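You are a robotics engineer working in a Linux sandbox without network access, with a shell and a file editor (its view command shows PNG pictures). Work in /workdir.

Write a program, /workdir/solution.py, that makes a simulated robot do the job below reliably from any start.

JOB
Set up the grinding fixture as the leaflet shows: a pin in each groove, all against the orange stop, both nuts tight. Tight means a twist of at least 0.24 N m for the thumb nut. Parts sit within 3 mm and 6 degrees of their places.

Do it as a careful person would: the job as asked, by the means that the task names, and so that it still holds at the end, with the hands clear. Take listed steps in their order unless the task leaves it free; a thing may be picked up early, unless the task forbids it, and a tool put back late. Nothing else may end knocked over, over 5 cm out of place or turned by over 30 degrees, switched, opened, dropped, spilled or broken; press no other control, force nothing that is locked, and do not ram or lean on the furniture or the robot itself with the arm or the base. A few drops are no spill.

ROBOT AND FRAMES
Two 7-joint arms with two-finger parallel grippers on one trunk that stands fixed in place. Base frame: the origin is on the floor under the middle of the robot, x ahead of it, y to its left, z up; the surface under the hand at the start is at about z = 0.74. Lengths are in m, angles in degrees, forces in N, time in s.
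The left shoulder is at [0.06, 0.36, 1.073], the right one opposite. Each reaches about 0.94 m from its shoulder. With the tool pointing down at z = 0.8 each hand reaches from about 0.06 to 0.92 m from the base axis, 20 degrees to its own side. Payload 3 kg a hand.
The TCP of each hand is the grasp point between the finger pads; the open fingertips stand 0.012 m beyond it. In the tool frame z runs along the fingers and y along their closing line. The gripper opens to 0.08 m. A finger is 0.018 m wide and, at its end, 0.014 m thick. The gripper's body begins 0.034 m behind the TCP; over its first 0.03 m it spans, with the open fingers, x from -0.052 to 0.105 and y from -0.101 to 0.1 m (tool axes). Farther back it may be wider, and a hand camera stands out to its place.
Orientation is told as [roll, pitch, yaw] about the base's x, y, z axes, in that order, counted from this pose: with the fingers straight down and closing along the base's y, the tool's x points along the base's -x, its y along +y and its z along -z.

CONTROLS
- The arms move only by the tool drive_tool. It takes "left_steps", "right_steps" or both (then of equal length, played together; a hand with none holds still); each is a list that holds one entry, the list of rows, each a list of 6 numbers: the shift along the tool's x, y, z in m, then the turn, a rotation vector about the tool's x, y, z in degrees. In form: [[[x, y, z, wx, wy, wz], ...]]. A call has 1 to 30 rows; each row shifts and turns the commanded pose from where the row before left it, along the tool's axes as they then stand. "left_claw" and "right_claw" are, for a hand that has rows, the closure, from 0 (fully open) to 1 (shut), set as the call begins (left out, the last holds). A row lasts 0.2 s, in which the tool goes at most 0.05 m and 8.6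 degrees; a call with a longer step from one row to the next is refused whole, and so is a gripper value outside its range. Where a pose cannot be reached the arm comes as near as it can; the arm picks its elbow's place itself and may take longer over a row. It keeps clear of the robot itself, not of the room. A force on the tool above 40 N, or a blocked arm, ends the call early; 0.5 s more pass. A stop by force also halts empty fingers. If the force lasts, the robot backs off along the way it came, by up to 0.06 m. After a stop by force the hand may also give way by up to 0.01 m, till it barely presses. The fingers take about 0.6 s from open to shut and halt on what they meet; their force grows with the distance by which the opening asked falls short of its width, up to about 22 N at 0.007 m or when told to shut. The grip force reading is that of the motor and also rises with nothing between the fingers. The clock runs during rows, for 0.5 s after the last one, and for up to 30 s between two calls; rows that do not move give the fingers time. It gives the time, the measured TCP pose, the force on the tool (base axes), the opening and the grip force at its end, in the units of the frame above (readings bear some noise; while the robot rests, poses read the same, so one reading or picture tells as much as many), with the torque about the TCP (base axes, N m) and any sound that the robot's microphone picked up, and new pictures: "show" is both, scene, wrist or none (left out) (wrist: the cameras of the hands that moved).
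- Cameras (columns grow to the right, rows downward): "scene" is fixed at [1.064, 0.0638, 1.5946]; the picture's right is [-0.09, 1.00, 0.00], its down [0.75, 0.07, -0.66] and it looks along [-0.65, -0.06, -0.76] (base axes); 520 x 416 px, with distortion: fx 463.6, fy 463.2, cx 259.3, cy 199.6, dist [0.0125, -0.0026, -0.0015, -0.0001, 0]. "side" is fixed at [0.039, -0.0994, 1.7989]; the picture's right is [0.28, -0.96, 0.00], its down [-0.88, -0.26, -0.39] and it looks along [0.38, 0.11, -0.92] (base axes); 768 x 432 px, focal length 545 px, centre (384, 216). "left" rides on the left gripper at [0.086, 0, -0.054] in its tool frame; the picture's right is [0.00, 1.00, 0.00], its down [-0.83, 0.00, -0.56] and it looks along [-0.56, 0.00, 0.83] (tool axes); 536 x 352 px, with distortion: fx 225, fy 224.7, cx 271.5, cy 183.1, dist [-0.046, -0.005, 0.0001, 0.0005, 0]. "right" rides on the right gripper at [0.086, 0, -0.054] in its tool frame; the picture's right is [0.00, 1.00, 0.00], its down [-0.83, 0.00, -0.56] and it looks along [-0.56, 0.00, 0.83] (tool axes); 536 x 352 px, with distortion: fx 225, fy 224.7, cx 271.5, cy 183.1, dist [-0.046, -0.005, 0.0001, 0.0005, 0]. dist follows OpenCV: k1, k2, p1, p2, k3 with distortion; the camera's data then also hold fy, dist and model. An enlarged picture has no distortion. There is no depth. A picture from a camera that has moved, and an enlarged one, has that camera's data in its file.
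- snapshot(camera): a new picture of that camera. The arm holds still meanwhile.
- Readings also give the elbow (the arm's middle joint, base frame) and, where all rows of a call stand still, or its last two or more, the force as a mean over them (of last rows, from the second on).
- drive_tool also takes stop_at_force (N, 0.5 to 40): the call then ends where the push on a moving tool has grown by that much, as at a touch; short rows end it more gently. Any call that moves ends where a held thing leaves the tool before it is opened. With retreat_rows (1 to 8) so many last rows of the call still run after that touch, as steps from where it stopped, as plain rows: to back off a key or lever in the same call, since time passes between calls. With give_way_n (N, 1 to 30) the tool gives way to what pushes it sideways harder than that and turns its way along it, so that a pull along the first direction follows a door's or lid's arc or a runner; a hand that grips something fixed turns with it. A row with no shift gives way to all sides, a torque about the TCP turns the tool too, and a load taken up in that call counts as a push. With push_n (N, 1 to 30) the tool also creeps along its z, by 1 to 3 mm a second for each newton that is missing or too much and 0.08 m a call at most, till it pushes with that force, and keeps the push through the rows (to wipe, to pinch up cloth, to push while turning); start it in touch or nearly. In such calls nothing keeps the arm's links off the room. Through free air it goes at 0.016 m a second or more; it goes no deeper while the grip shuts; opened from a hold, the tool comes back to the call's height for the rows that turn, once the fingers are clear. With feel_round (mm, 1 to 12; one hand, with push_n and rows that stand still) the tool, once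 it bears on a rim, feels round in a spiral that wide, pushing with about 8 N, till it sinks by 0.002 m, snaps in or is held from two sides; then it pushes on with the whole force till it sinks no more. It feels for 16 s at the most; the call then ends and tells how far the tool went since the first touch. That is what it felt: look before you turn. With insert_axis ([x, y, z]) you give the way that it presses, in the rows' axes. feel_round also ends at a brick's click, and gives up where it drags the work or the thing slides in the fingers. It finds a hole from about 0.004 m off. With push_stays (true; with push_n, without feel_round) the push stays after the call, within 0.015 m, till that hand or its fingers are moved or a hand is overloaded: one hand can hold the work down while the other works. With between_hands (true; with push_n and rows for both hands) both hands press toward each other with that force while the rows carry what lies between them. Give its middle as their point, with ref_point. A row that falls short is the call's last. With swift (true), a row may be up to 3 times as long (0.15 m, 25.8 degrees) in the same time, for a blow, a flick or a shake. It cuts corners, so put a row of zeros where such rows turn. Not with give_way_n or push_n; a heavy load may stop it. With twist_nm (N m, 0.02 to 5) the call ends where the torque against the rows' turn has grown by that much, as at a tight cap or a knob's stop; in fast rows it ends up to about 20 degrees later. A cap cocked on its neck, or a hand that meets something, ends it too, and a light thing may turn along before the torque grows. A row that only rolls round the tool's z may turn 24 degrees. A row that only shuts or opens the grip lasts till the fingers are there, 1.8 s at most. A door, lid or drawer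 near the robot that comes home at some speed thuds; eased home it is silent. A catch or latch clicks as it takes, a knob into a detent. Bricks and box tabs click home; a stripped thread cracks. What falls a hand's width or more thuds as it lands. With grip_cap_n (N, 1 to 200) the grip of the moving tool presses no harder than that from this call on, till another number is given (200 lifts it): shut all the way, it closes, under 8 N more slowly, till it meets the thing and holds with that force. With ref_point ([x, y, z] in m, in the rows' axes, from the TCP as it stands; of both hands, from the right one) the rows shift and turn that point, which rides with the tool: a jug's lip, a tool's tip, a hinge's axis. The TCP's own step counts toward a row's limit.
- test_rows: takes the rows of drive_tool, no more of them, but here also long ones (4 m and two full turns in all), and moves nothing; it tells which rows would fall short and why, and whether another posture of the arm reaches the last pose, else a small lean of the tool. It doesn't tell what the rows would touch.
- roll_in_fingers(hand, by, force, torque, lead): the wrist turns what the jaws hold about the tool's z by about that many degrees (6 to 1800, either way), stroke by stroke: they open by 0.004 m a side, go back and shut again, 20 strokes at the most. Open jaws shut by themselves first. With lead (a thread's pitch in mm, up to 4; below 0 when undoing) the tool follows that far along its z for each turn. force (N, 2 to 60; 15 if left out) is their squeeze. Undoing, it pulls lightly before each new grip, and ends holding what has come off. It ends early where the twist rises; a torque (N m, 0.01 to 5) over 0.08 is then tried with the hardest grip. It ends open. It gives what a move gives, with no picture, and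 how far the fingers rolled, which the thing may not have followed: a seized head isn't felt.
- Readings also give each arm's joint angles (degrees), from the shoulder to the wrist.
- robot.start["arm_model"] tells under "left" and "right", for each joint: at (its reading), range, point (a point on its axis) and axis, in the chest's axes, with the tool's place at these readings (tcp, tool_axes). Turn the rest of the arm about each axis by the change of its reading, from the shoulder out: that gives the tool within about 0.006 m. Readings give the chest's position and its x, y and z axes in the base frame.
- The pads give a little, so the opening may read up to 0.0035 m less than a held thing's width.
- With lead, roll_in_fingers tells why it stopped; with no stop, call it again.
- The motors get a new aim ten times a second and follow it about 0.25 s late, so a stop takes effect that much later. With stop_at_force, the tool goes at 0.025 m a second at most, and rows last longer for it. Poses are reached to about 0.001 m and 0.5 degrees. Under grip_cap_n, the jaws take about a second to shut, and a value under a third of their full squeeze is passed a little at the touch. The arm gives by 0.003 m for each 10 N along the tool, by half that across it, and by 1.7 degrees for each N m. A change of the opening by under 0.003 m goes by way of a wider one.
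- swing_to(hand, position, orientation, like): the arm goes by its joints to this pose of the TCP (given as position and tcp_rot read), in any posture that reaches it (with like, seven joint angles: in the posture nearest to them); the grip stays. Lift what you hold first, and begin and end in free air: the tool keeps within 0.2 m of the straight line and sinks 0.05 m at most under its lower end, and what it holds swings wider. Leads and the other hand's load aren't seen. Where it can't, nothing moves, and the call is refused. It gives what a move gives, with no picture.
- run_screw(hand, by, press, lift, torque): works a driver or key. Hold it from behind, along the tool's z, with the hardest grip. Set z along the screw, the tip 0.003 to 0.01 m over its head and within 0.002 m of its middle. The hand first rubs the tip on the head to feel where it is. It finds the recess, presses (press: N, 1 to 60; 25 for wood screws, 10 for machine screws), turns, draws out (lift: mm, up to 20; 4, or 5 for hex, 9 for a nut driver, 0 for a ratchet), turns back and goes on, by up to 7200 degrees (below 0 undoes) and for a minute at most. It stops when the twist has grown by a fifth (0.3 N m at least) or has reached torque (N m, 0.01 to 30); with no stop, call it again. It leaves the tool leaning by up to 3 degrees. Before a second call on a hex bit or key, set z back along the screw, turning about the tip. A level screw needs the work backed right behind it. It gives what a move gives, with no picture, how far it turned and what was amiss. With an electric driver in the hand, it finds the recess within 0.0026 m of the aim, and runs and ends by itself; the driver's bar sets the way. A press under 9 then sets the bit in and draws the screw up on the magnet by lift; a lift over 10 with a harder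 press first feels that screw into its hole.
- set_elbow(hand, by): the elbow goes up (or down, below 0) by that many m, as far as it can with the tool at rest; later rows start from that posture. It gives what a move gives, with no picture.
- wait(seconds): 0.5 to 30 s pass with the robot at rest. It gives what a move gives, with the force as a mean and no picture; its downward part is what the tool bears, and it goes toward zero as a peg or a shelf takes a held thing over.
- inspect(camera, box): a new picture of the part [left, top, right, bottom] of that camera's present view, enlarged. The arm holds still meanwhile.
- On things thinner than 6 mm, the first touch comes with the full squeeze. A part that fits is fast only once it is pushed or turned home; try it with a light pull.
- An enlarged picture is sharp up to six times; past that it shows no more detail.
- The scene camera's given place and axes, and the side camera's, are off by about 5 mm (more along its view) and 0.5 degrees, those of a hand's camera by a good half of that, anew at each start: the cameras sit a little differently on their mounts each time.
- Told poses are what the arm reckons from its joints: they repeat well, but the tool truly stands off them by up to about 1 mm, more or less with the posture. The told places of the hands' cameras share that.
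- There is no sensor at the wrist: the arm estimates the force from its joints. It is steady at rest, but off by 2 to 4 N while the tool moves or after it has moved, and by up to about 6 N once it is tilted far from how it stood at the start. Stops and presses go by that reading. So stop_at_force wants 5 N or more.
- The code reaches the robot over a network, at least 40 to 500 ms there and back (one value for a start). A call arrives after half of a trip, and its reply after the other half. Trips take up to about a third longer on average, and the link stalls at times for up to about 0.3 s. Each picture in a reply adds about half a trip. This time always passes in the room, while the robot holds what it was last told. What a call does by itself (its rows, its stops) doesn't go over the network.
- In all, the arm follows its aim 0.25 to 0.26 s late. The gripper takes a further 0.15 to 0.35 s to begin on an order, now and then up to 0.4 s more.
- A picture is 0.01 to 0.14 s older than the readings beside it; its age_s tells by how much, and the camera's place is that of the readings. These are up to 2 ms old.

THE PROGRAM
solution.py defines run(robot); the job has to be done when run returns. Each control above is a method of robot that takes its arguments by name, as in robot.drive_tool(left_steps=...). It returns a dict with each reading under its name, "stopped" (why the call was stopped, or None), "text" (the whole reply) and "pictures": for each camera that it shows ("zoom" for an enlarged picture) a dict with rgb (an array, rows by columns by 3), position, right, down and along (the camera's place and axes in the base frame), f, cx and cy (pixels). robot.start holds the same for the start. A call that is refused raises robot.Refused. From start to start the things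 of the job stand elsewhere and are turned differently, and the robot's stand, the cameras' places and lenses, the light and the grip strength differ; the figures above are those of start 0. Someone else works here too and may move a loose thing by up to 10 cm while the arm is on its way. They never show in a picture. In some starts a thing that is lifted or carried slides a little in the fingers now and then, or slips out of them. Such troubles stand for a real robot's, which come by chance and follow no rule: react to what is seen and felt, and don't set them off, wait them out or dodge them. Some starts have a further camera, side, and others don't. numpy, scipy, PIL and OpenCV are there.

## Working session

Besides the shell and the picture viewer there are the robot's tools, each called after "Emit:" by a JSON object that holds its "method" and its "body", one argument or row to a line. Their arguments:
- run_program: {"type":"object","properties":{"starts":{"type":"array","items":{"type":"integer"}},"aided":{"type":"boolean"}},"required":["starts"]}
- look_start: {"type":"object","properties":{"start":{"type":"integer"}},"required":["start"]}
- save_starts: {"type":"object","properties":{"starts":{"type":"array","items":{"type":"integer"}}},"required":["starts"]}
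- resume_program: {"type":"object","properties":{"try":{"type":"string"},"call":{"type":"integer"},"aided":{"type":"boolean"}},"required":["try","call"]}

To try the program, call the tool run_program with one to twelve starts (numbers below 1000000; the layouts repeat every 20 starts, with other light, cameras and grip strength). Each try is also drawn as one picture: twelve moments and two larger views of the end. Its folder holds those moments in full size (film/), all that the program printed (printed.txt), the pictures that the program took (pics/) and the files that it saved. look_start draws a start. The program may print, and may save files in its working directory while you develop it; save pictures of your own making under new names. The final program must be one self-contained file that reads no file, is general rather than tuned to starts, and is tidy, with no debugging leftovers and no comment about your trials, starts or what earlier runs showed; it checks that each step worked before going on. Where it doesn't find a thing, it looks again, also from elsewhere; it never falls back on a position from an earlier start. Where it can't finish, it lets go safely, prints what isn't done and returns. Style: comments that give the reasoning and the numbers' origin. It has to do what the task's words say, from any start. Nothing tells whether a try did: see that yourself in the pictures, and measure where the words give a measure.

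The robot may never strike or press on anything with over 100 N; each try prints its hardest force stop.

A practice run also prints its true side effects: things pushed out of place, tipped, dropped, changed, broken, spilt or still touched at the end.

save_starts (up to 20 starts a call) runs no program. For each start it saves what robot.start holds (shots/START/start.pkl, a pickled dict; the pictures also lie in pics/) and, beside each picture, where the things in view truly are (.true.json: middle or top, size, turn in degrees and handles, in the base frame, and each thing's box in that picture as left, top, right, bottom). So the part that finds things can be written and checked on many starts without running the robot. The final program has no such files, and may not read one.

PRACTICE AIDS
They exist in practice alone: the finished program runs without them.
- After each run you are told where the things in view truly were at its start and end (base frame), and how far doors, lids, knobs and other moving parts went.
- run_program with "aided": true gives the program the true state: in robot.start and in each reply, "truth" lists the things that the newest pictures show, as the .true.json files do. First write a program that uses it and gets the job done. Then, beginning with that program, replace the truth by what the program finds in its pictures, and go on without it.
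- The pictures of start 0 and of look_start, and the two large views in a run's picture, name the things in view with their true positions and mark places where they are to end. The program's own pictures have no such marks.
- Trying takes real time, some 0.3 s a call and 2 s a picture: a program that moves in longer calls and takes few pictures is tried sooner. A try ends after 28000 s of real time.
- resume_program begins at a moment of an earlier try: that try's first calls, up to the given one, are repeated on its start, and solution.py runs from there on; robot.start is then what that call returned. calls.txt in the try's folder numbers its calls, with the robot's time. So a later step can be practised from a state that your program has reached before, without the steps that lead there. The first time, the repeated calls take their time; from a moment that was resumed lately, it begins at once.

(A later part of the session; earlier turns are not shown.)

```bash
cd /workdir && wc -l src/*.py && cat src/i_job.py
```

```text
   183 src/a_head.py
   174 src/b_shapes.py
   190 src/c_edges.py
   172 src/d_find.py
   173 src/e_hand.py
   205 src/f_plan.py
   294 src/g_place.py
   172 src/h_seek.py
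   579 src/i_job.py
    35 src/z_dev.py
  2177 total


# ---------------------------------------------------------------------------------------------
# Handling parts
# ---------------------------------------------------------------------------------------------

def ends_show(view, shape, pose):
    """A bar that was shifted along its length still fits most of its edges, but leaves one end bare."""
    ends = view.project(apply(pose, [(a * (shape.size[0] / 2 - 0.004), 0, shape.size[2]) for a in (-1, 1)]))
    bare = sample(colour_classes(view), ends[None])[0, :, BARE] > 0.8
    glaring = sample(view.rgb, ends[None])[0, :, 0] > 230      # a highlight on brass has lost its colour
    return not (view.inside(ends) & bare & ~glaring).any()


class Handling(Workplace):
    def take(self, hand, part, pose, grip):
        """Shut the fingers, which are round the part."""
        shape = part.shape
        hand.set_fingers(0)
        if not hand.holds(shape):
            hand.set_fingers(shape.size[1] + 2 * PLAY)
            part.lose(pose)
            raise Trouble("the fingers missed the %s" % shape.name)
        # The pads have brought the part to their middle and, if it is long, into line.
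        held = inverse(hand.pose) @ pose
        middle = apply(held, grip[:3, 3])
        hand.held = shift(y=-middle[1]) @ held if shape.round else shift(middle[0], 0, middle[2]) @ inverse(grip)
        hand.part, part.pose, part.hand, part.grip = part, None, hand, grip

    def pick(self, part, plan):
        """Measure the part from above and from near by, and take it."""
        hand, shape, pose = plan.hand, part.shape, plan.pick
        others, turning, views = self.blockers(part), 0 if shape.round else 3, []

        def measure(margin, reach):
            views.append(hand.look_at(shape, pose, margin))
            start, _ = search_pose(views[-1], shape, pose, reach, others)
            spread = (0.002, 0.002, 0.0003 if pose[2, 3] < TABLE + 0.002 else 0.0007, 0, 0, turning)
            fitted, _ = best_fit(views, shape, [start, pose], spread, others)
            share = best_fit(views[-1:], shape, [fitted], spread, others)[1]
            keep('pick', views[-1:], shape.kind, fitted @ shape.upright, share=share)  # DEV
            dev('LOOK%d' % len(views), shape.name, share, delta(pose, fitted))  # DEV
            if share < SEEN or (shape in (VEE, BRASS, STOP) and not ends_show(views[-1], shape, fitted)):
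                part.lose(pose)
                raise Trouble("the %s is not where it was" % shape.name)
            return fitted

        dev('PLAN', shape.name, hand.side, plan.cost, plan.grip[:3, 3] * 1e3, 'lean', np.degrees(np.arcsin(-plan.grip[0, 2])), 'at', pose[:3, 3] * 1e3)  # DEV
        self.travel(hand, over(pose @ plan.grip, corners(part.boxes)[:, 2].max() + 0.01), shape.size[1] + 2 * PLAY)
        pose = measure(0.012, (0.001, 0.002, 0, 0, 0, 1) if shape is PIN else (0.007, 0.007, 0, 0, 0, turning))
        if hand.move(raised(pose @ plan.grip, 0.028)):
            raise Trouble("the hand met something above the %s" % shape.name)
        part.pose = pose = measure(0.004, (0,) * 6)
        if hand.move(pose @ plan.grip, step=0.01, stop_at_force=10):
            part.lose(pose)
            raise Trouble("the hand met something at the %s" % shape.name)
        self.take(hand, part, pose, plan.grip)

    def still_in_grip(self, hand, goal):
        """Measure the part's pose in the fingers, where it may have slid or tilted; False if too far for the goal."""
        shape, expected = hand.part.shape, hand.pose @ hand.held
        view = hand.look_at(shape, expected, 0.012)
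        slid, _ = max((search_pose(view, shape, raised(hand.pose @ turn(y=tilt) @ hand.held, -0.006), (0, 0, 0.006, 0, 0, 0))
                       for tilt in ((0,) if shape.round else np.arange(-10, 10.1, 0.5))), key=lambda each: each[1])
        spread = (0.0005, 0.001, 0.0005, 0.5, 1, 0 if shape.round else 2)
        fits = [fit_pose([view], shape, start, spread, windows=(1, 0.7, 0.5, 0.4, 0.4)) for start in (expected, slid)]
        pose, share = fits[int(fits[1][1] > fits[0][1] + 0.05)]
        keep('held', [view], shape, pose, share=share, prior=expected)  # DEV
        dev('HELD', shape.name, fits[0][1], fits[1][1], delta(expected, pose))  # DEV
        if share < 0.4:
            return False
        hand.held = inverse(hand.pose) @ pose
        change = hand.held @ hand.part.grip
        tilt = np.linalg.norm(rotation_vector(change))
        room = easiest(hand, shape, [goal], inverse(hand.held), self.obstacles())[0] < np.inf
        return np.linalg.norm(change[:3, 3]) < 0.008 and tilt < (9 if room else 4)

    def let_go(self, hand):
        part, hand.part = hand.part, None
        part.pose = hand.pose @ hand.held
        hand.set_fingers(part.shape.size[1] + 2 * PLAY)

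    def free_places(self, shape, near):
        """Poses on the bare table with room for the fingers all round, the handiest first."""
        relief, hull = Relief(self.obstacles(), 0.028), surface(shape.boxes)
        spots = itertools.product(np.arange(0.33, 0.80, 0.025), np.arange(-0.5, 0.51, 0.025))
        plate = self.fixed[PLATE][:2, 3]
        for spot in sorted(spots, key=lambda xy: np.linalg.norm(xy - near[:2]) + 0.7 * np.linalg.norm(xy - plate)):
            for yaw in (0,) if shape.round else (0, 90, 45, 135):
                pose = flat(*spot, TABLE, yaw)
                points = apply(pose, hull)
                if relief.under(points).max() == TABLE and self.inland(points).min() > 0.025:
                    yield pose

    def put_down(self, hand, onward=None):
        """Set the held part on a free bit of table; onward gives the plan for its next move from a place."""
        part, grip, obstacles = hand.part, inverse(hand.held), self.obstacles()
        shape = part.shape
        # Fingertips that reach under the part stay 1.5 mm above the table: on it they would jam as they open.
        lift = 0.0015 - corners(hand_boxes(grip, 0)[:6])[:, 2].min()
        grip = raised(grip, max(0, lift))
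        options = []
        for place in itertools.islice(self.free_places(shape, (hand.pose @ hand.held)[:3, 3]), 300):
            turns = [place @ turn(z=yaw) for yaw in range(0, 360, 15 if shape.round else 180)]
            cost, place = easiest(hand, shape, turns, grip, obstacles)
            if onward and cost < np.inf:
                cost += onward(shape, place, obstacles).cost / 2
            options.append((cost + len(options) / 20, place))
            if min(cost for cost, _ in options) < 2 + len(options) / 20:
                break
        cost, place = min(options, key=lambda option: option[0], default=(np.inf, None))
        if cost == np.inf:
            raise Trouble("there is no room to put the %s down" % shape.name)
        dev('PUT', shape.name, cost, len(options), place[:3, 3] * 1e3, heading(place))  # DEV
        self.travel(hand, raised(place @ grip, CARRY_HEIGHT))
        hand.move(raised(place @ grip, np.clip(lift, -0.002, 0)), step=0.002, stop_at_force=6)
        self.let_go(hand)
        part.pose = flat(*part.pose[:2, 3], TABLE, heading(part.pose))
        hand.move(over(hand.pose, corners(part.boxes)[:, 2].max() + 0.01))

    def unload(self, hand):
        """Put the load down; if it cannot be carried, lower it till it is borne and let go of it there."""
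        part = hand.part
        try:
            self.put_down(hand)
        except Trouble:
            if hand.part:
                hand.move(raised(hand.pose, TABLE - hand.pose[2, 3]), step=0.002, stop_at_force=6)
                self.let_go(hand)
                part.lose(part.pose)
                hand.move(over(hand.pose))

    def nudge(self, part, plan, opening):
        """Push or draw the part along what it lies on."""
        hand = plan.hand
        self.travel(hand, over(plan.pick @ plan.grip), opening)
        view = hand.look_at(part.shape, part.pose, 0.012)
        pose, _ = search_pose(view, part.shape, part.pose, (0.005, 0.005, 0, 0, 0, 3), self.blockers(part))
        pose, share = fit_pose([view], part.shape, pose, (0.002, 0.002, 0, 0, 0, 2), self.blockers(part))
        keep('nudge', [view], part.shape.kind, pose @ part.shape.upright, share=share)  # DEV
        dev('NUDGE', part.shape.name, hand.side, plan.cost, share, delta(part.pose, pose), delta(plan.pick, plan.place))  # DEV
        way = plan.place[:3, 3] - plan.pick[:3, 3]
        start = pose @ plan.grip
        on_top = corners(hand_boxes(plan.grip, opening)[:6])[:, 2].min() > part.shape.size[2]
        care = {"push_n": 15} if on_top else {"stop_at_force": 12}       # the push has 2 s to build up
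        if share < SEEN or hand.move(raised(start, 0.03)) or hand.move(start, step=0.005, stop_at_force=8) \
                or hand.move(*[start] * 10, shift(*way + 0.002 * unit(way)) @ start, step=0.003, **care):
            part.lose(part.pose)
            raise Trouble("the %s could not be pushed clear" % part.shape.name)
        part.pose = shift(*way) @ pose
        hand.move(shift(*0.01 * UP - 0.003 * unit(way)) @ hand.pose, over(hand.pose))

    def shift_aside(self, part, onward=None):
        """Bring a part that cannot go on from where it lies to a better place, or clear the way to it."""
        obstacles = self.obstacles(part)
        plan = plan_move(self.hands, part.shape, part.pose, None, obstacles)
        if plan.cost > 8 and part.pose[2, 2] > 0.98:
            push, opening = plan_nudge(self.hands, part.shape, part.pose, obstacles,
                                       lambda pose: self.inland(corners(moved(pose, part.shape.boxes))).min() > 0.01)
            if push.cost < plan.cost + 8:
                return self.nudge(part, push, opening)
        if plan.hand:
            self.pick(part, plan)
            return self.put_down(plan.hand, onward)
        loose = [each for each in self.parts if each is not part and each.boxes and not each.placed]
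        for neighbour in sorted(loose, key=lambda each: clearance(each.boxes, part.boxes))[:3]:
            plan = plan_move(self.hands, neighbour.shape, neighbour.pose, None, self.obstacles(neighbour))
            if plan.hand and clearance(neighbour.boxes, part.boxes) < 0.03:
                self.pick(neighbour, plan)
                return self.put_down(plan.hand)
        part.lose(part.pose)
        raise Trouble("no hand can get at the %s" % part.shape.name)

    def turn_over(self, part):
        """Give a fallen part a quarter turn toward the right way up."""
        def onward(shape, pose, obstacles):
            return Plan(0) if shape is shape.kind else plan_turn(self.hands, shape, pose, obstacles)[0]

        plan, before, after, frame = plan_turn(self.hands, part.shape, part.pose, self.obstacles(part))
        if plan.hand is None or part.pose[2, 2] < 0.997:
            return self.shift_aside(part, onward)
        part.shape, part.pose = before, plan.pick
        self.pick(part, plan)
        part.shape, plan.hand.held = after, plan.hand.held @ frame
        self.put_down(plan.hand, onward)


# ---------------------------------------------------------------------------------------------
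# The job
# ---------------------------------------------------------------------------------------------

HOLE_DEPTH = 0.012                               # of the dowel holes and of the slot
PIN_BED = 0.0179                                 # height of a pin's underside in its grooves
BRASS_BED = PIN_BED + 2 * PIN_RADIUS
COLLAR_BED = BRASS_BED + BRASS.size[2]
NUT_BED = COLLAR_BED + COLLAR.size[2]
PIN_SHORT = 0.022        # a pin is laid this far short of the stop, so that the fingers miss the other pins
THREAD = 0.0015                                  # pitch of the M10 studs
STROKE = 280                                     # the turn that the wrist makes at one grip
NUT_OPENING = 0.046
MOVES, SETBACKS = 12, 25                         # allowed for one part, and for the whole job


class Spot:
    """A place in the fixture: its pose in the plate's frame, and how high above that a part first engages."""

    def __init__(self, kind, pose, entry):
        self.kind, self.pose, self.entry = kind, pose, entry
        self.part, self.moves = None, 0

    @property
    def filled(self):
        return self.part is not None and self.part.placed


def leaflet_order():
    sides = (-STUD_Y, STUD_Y)
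    return [Spot(DOWEL, flat(x, y, -HOLE_DEPTH), HOLE_DEPTH) for x in (VEE_X, -VEE_X) for y in sides] \
        + [Spot(VEE, flat(x, 0, 0, 90), DOWEL.size[2] - HOLE_DEPTH) for x in (VEE_X, -VEE_X)] \
        + [Spot(STOP, flat(SLOT_X, 0, -HOLE_DEPTH, 90), HOLE_DEPTH)] \
        + [Spot(PIN, flat(SLOT_X - STOP.size[1] / 2 - PIN_LENGTH / 2, y, PIN_BED), 0.003) for y in GROOVES] \
        + [Spot(BRASS, flat(0, 0, BRASS_BED, 90), STUD_TOP - BRASS_BED)] \
        + [Spot(COLLAR, flat(0, y, COLLAR_BED), STUD_TOP - COLLAR_BED) for y in sides] \
        + [Spot(NUT, flat(0, y, NUT_BED), STUD_TOP - NUT_BED) for y in sides]


def deviation(part, goal):
    """How far the ends of the part's axis are from their places, along each of the goal's axes."""
    length, _, height = part.shape.size
    ends = np.array([(0, 0, 0), (0, 0, height)] if part.shape.round else [(-length / 2, 0, 0), (length / 2, 0, 0)])
    return min((abs(apply(inverse(goal) @ part.pose @ turn(z=yaw), ends) - ends).max(0) for yaw in (0, 180)),
               key=np.linalg.norm)


def pin_tip(view, goal, blockers):
    """Where the stripes of light and shade along a laid pin end; None if the view does not show that."""
    along, across = np.meshgrid(np.arange(0.052, 0.079, 0.0001), np.linspace(-0.003, 0.003, 25))
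    points = apply(goal, np.dstack([along, across, np.full(along.shape, 2 * PIN_RADIUS)]))
    ridge = points[12]
    if not view.inside(view.project(points)).all() or hidden(view.camera[:3, 3], ridge[along[12] < 0.0745], blockers).any():
        return None
    strip = sample(view.tone, view.project(points)).sum(2)
    strip -= strip.mean(0)
    pattern = strip[:, :80].mean(1)
    if pattern.std() < 6 * view.grain:   # a pin's stripes are over 10 times the grain, so it ends sooner
        return ridge[0]
    last = np.argmax(np.cumsum(pattern @ strip / (pattern @ pattern) - 0.4))
    return ridge[last] + 0.0006 * goal[:3, 0]            # the chamfer


class Job(Handling):
    def __init__(self, robot):
        super().__init__(robot)
        self.spots = leaflet_order()
        # Both nuts are made snug before either is made tight, so that the brass bar stays level.
        self.tightening = list(itertools.product((False, True), reversed(self.spots_for(NUT))))
        self.upset = self.rack_measured = self.pins_checked = False

    def spots_for(self, kind):
        return [spot for spot in self.spots if spot.kind is kind]
< truncated lines 273-297 >
...)
        for force in (8, 18):
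            hand.move(raised(seat, -0.004), step=0.002, stop_at_force=force)
            if seated():
                return True
        hand.call([STILL] * 3, push_n=15, feel_round=2, insert_axis=(-UP @ hand.pose[:3, :3]).tolist())
        if not seated() and hand.pose[2, 3] - seat[2, 3] < entry - 0.003:
            hand.move(raised(shift(*(hand.pose - seat)[:2, 3]) @ seat, -0.004), step=0.002, stop_at_force=12)
        return seated()

    def confirm(self, hand, part, goal):
        """Look whether the part, let go of, lies in the goal, rather than caught above it."""
        shape = part.shape
        hand.move(over(hand.pose))
        if shape is PIN:                 # the shut fingers would hide it
            hand.set_fingers(0.05)
        views = [hand.look_at(shape, goal)]
        if shape is STOP:                # its height does not show from one side
            views += self.look_round(apply(goal, (0, 0, 0.03)), 0.075, 3)
        starts = [raised(goal, height) for height in ((0,) if shape.round or shape is PIN else (0.007, 0.0035, 0))]
        spread = (0.001, 0.001, 0.001, 1, 1, 0) if shape.round else (0.001, 0.001, 0.0002, 1, 0, 0.3)
        part.pose, share = best_fit(views, shape, starts, spread, self.blockers(part))
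        keep('check', views, shape, part.pose, share=share, prior=goal)  # DEV
        dev('CHECK', shape.name, share, delta(goal, part.pose))  # DEV
        if share < SEEN or deviation(part, goal).max() > 0.003:
            part.lose(goal)
            raise Trouble("the %s is not in its place" % shape.name)
        part.placed = True

    def choose_part(self, spot):
        """Of the loose parts of the spot's kind, the one that is easiest to bring there."""
        lay = self.lay(spot)
        loose = [part for part in self.parts if part.shape.kind is spot.kind
                 and not any(other.part is part for other in self.spots)]
        if not loose:                    # the survey missed it, so it has to be sought
            loose = [Part(spot.kind, None)]
            loose[0].lose(lay)
            self.parts += loose
        return min(loose, key=lambda part: 200 if part.pose is None or part.shape is not spot.kind else
                   min(99, plan_move(self.hands, part.shape, part.pose, lay, self.obstacles(part)).cost)
                   + np.linalg.norm(part.pose[:3, 3] - lay[:3, 3]))

    def advance(self, spot):
        """Make one move toward having the spot filled."""
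        def fitting(shape, pose, obstacles):
            return plan_move(self.hands, shape, pose, self.lay(spot), obstacles)

        part = spot.part
        if part.shape is not spot.kind:
            return self.turn_over(part)
        if part.hand and self.finish_in_place(spot):
            return None
        plan = fitting(part.shape, part.pose, self.obstacles(part))
        if plan.hand is None or part.pose[2, 2] < 0.997:
            return self.shift_aside(part, fitting)
        hand = plan.hand
        self.pick(part, plan)
        self.travel(hand, raised(plan.place @ inverse(hand.held), spot.entry + CARRY_HEIGHT))
        for _ in range(2):
            if not self.still_in_grip(hand, plan.place):
                break
            if self.insert(hand, plan.place, spot.entry):
                self.let_go(hand)
                if spot.kind is NUT:
                    return self.run_down(part, plan.place)
                if spot.kind is PIN:
                    return self.push_home(spot)
                return self.confirm(hand, part, plan.place)
            hand.move(raised(plan.place @ inverse(hand.held), spot.entry + 0.014), step=0.01)
        self.put_down(hand, fitting)
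        raise Trouble("the %s did not go in as it was held" % spot.kind.name)

    def finish_in_place(self, spot):
        """A part that was lost from sight may be in its place after all; returns whether it was."""
        part, goal = spot.part, self.goal(spot)
        along, across, height = deviation(part, goal)
        if spot.kind is NUT and max(along, across) < 0.002 and height < spot.entry:
            self.travel(part.hand, raised(self.nut_tool(part), 0.03), NUT_OPENING)
            self.run_down(part, goal)
        elif spot.kind is PIN and across < 0.004 and height < 0.006 and along < 0.04:
            # That near to the middle of its grooves, a pin can only lie in them.
            part.pose = goal @ shift(x=(inverse(goal) @ part.pose)[0, 3])
            self.push_home(spot, afresh=True)
        else:
            part.placed = max(along, across, height) < 0.0025
        return part.placed

    # -- pins -----------------------------------------------------------------------------------

    def gap(self, pin):
        """Between the pin's tip and the stop."""
        stop = self.spots_for(STOP)[0].part
        return abs(apply(inverse(stop.pose) @ pin.pose, (0, 0, PIN_RADIUS))[1]) - (PIN_LENGTH + STOP.size[1]) / 2

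    def push_home(self, spot, afresh=False):
        """Push a laid pin along its grooves with the shut fingers till it touches the stop.

        The way is measured rather than felt: the least force that the arm feels would tilt the stop.
        """
        pin, hand, goal, gap = spot.part, spot.part.hand, self.goal(spot), self.gap(spot.part)
        tool = pin.grip if afresh else inverse(goal) @ hand.pose
        pads = apply(tool, surface(finger_boxes(0)[::3], 0.001))
        front = pads[abs(pads[:, 2] - PIN_RADIUS) < 0.0026, 0].max()
        end = (inverse(goal) @ pin.pose)[0, 3] - PIN_LENGTH / 2
        behind, home = (goal @ shift(x=end - front + way) @ tool for way in (-0.006, gap + (0 if afresh else 0.0005)))
        if afresh:
            self.travel(hand, over(behind), 0)
        if hand.move(behind, step=0.01, stop_at_force=10):
            pin.lose(goal)
            raise Trouble("the fingers met something behind the pin")
        hand.set_fingers(0)
        hand.move(home, step=0.004, stop_at_force=8)
        dev('PUSH', gap * 1e3, delta(home, hand.pose))  # DEV
        hand.move(shift(*-0.006 * goal[:3, 0]) @ hand.pose)
        self.confirm(hand, pin, goal)

    def measure_gaps(self):
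        """Measure the stop, and each pin against it within the same close-ups, so that the arm's error cancels."""
        stop, plate = self.spots_for(STOP)[0].part, self.fixed[PLATE]
        halves = [corners(moved(plate, [box((0.05, 0.09), (0, y), (PIN_BED, 0.03))])) for y in (-0.066, 0.066)]
        views, others = self.look_round(apply(plate, (0.06, 0, PIN_BED)), 0.075, 3, halves), self.blockers(stop)
        stop.pose, share = fit_pose(views, STOP, stop.pose, (0.001, 0.001, 0.0003, 3, 0.3, 0.5), others)
        keep('pins', views, STOP, stop.pose, share=share, pins=[self.goal(s) for s in self.spots_for(PIN)], plate_pose=self.fixed[PLATE])  # DEV
        dev('STOP', share, delta(self.goal(self.spots_for(STOP)[0]), stop.pose))  # DEV
        stops = [fit_pose([view], STOP, stop.pose, (0.002, 0.002, 0, 0, 0, 0.5), others, (1.5, 1, 0.6, 0.4, 0.3))[0]
                 for view in views]
        for spot in self.spots_for(PIN):
            pin = spot.part
            tips = [pin_tip(view, self.goal(spot), self.blockers(pin)) for view in views]
            gaps = [abs(apply(inverse(pose), tip)[1]) - STOP.size[1] / 2 for pose, tip in zip(stops, tips) if tip is not None]
            dev('GAP', np.array(gaps) * 1e3, self.gap(pin) * 1e3)  # DEV
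            if gaps:                     # the stop's shadow can make a gap look wider, but nothing makes it narrower
                pin.pose = self.goal(spot)
                pin.pose = pin.pose @ shift(x=self.gap(pin) - np.percentile(gaps, 30))

    def check_pins(self):
        """Close the gaps that are open: the stop has play in its slot, so a later pin may move it.

        A gap under 1.2 mm is within the error of measuring and the arm's least step.
        """
        for allowed in (0.0012, 0.0015, 0.0025):
            self.measure_gaps()
            short = [spot for spot in self.spots_for(PIN) if self.gap(spot.part) > allowed]
            if not short:
                return
            for spot in short:
                self.push_home(spot, afresh=True)
        raise Trouble("a pin does not stay against the stop")

    # -- nuts -----------------------------------------------------------------------------------

    def nut_tool(self, nut):
        """The tool round the nut, wound back to 140 degrees before the middle of the wrist's range."""
        position = apply(nut.pose, (0, 0, GRIPS[NUT][0][0] + 0.012))
        return tool_pose(position, nut.hand.wrist(tool_pose(position, 0))[2] - nut.hand.sign * 45 + 140)

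    def stroke(self, nut, angle, pace, twist=None):
        """Grip the nut anew and turn it clockwise, by pace degrees a row; returns whether the twist ended that."""
        hand = nut.hand
        if hand.opening < NUT_OPENING - 0.002:
            hand.set_fingers(NUT_OPENING)
        hand.move(self.nut_tool(nut))
        hand.set_fingers(0)
        if not hand.holds(NUT):
            hand.set_fingers(NUT_OPENING)
            nut.lose(nut.pose)
            raise Trouble("the thumb nut is not between the fingers")
        count = int(np.ceil(angle / pace))
        before = hand.yaw(hand.pose)  # DEV
        stopped = hand.call([[0, 0, THREAD * angle / 360 / count, 0, 0, angle / count]] * count + [STILL] * 2,
                            **({"twist_nm": twist} if twist else {}))
        dev('TURN', angle, before - hand.yaw(hand.pose), hand.reading[hand.side + '_moment'], hand.reading[hand.side + '_finger_force'], bool(stopped))  # DEV
        return "torque" in (stopped or "")

    def run_down(self, nut, seat):
        """Screw the nut down to its collar, but no farther: tightened alone it would tip the brass bar."""
        hand, gap = nut.hand, nut.pose[2, 3] - seat[2, 3]
        nut.pose = raised(seat, gap)
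        for _ in range(3):
            strokes = int(np.ceil((gap - 0.0004) / THREAD * 360 / STROKE))
            for _ in range(strokes):
                self.stroke(nut, (gap - 0.0004) / THREAD * 360 / strokes, 20)
                nut.pose = raised(nut.pose, -(gap - 0.0004) / strokes)
            hand.set_fingers(0.07)
            hand.move(raised(hand.pose, 0.02))
            view = hand.look_at(NUT, nut.pose, 0.014)
            pose, _ = search_pose(view, NUT, raised(seat, 0.005), (0, 0, 0.008, 0, 0, 0), pitch=0.0005)
            pose, share = fit_pose([view], NUT, pose, (0.0002, 0.0002, 0.001, 0, 0, 0))
            keep('nut', [view], NUT, pose, share=share, prior=seat)  # DEV
            dev('NUT', share, delta(seat, nut.pose), delta(seat, pose))  # DEV
            gap = pose[2, 3] - seat[2, 3]
            nut.pose = raised(seat, gap)
            if share < SEEN:
                break
            if gap < 0.0016:
                nut.pose, nut.placed = seat, True
                return
        nut.lose(seat)
        raise Trouble("the thumb nut does not run down")

    def tighten(self, nut, fully):
        """Turn the nut till the twist rises; if fully, first as far as the pads can take it.

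        The pads slip at 0.3 to 0.4 N m, which is over the 0.24 N m asked for and does the thread no harm.
        """
        hand = nut.hand
        self.travel(hand, raised(self.nut_tool(nut), 0.03), NUT_OPENING)
        for _ in range(4):
            if fully:
                self.stroke(nut, 100, 5)
            tight = self.stroke(nut, 60 if fully else STROKE / 2, 5, 0.28)
            if tight:
                break
        hand.set_fingers(NUT_OPENING)
        hand.move(over(hand.pose))
        if fully and not tight:
            raise Trouble("a thumb nut does not come tight")

    # -- the whole ------------------------------------------------------------------------------

    def recover(self):
        """After a setback: empty the hands, and find out where the fixture and all parts are now."""
        for hand in self.hands:
            if hand.part:
                self.unload(hand)
            if hand.askew > 30:
                self.park(hand)
        self.rack_measured = self.pins_checked = False
        self.measure_fixture()
        for spot in self.spots:
            if spot.part and spot.part.pose is None:
                seats = [raised(self.goal(spot), height) for height in np.arange(0, spot.entry, 0.003)]
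                seek(self, spot.part, seats + [self.lay(spot)])
        self.upset = False

    def step(self):
        """Do what is next, going by how things stand."""
        spot = next((spot for spot in self.spots if not spot.filled), None)
        if self.table is None:
            self.find_everything()
            self.upset = False
        elif self.upset:
            self.recover()
        elif spot and spot.kind is PIN and not self.rack_measured:
            self.measure_rack()
            self.rack_measured = True
        elif (not spot or spot.kind in (BRASS, COLLAR, NUT)) and not self.pins_checked:
            self.check_pins()
            self.pins_checked = True
        elif spot:
            spot.part, spot.moves = spot.part or self.choose_part(spot), spot.moves + 1
            area = moved(self.fixed[PLATE], [box(PLATE_X, PLATE_Y, (0, STUD_TOP))])
            strays = [part for part in self.parts
                      if not part.placed and part is not spot.part and clearance(part.boxes, area) < -0.002]
            if spot.part.pose is None:
                self.recover()
            elif strays:
                self.shift_aside(strays[0])
            else:
                self.advance(spot)
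        else:
            fully, spot = self.tightening[0]
            dev('TIGHTEN at call', DEV_CALLS[0])  # DEV
            self.tighten(spot.part, fully)
            self.tightening.pop(0)

    def work(self):
        setbacks = 0
        while self.tightening and setbacks < SETBACKS and max(spot.moves for spot in self.spots) <= MOVES:
            try:
                self.step()
            except (Trouble, self.robot.Refused) as trouble:
                print("Setback: %s." % trouble)
                dev('TROUBLE', trouble)  # DEV
                setbacks, self.upset = setbacks + 1, True

    def withdraw(self):
        """Leave nothing in the hands, and take them away from the table."""
        for hand in sorted(self.hands, key=lambda each: each.part is None):
            try:
                if hand.part:
                    self.unload(hand)
                self.park(hand)
            except (Trouble, self.robot.Refused) as trouble:
                print("Could not withdraw the %s hand: %s." % (hand.side, trouble))


def run(robot):
    job = Job(robot)
    job.work()
    job.withdraw()
    missing = [spot.kind.name for spot in job.spots if not spot.filled]
    if missing:
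        print("Not done: these are not fitted: %s." % ", ".join(missing))
    print("Not done: the nuts are not tight." if job.tightening else "The fixture is set up.")
```

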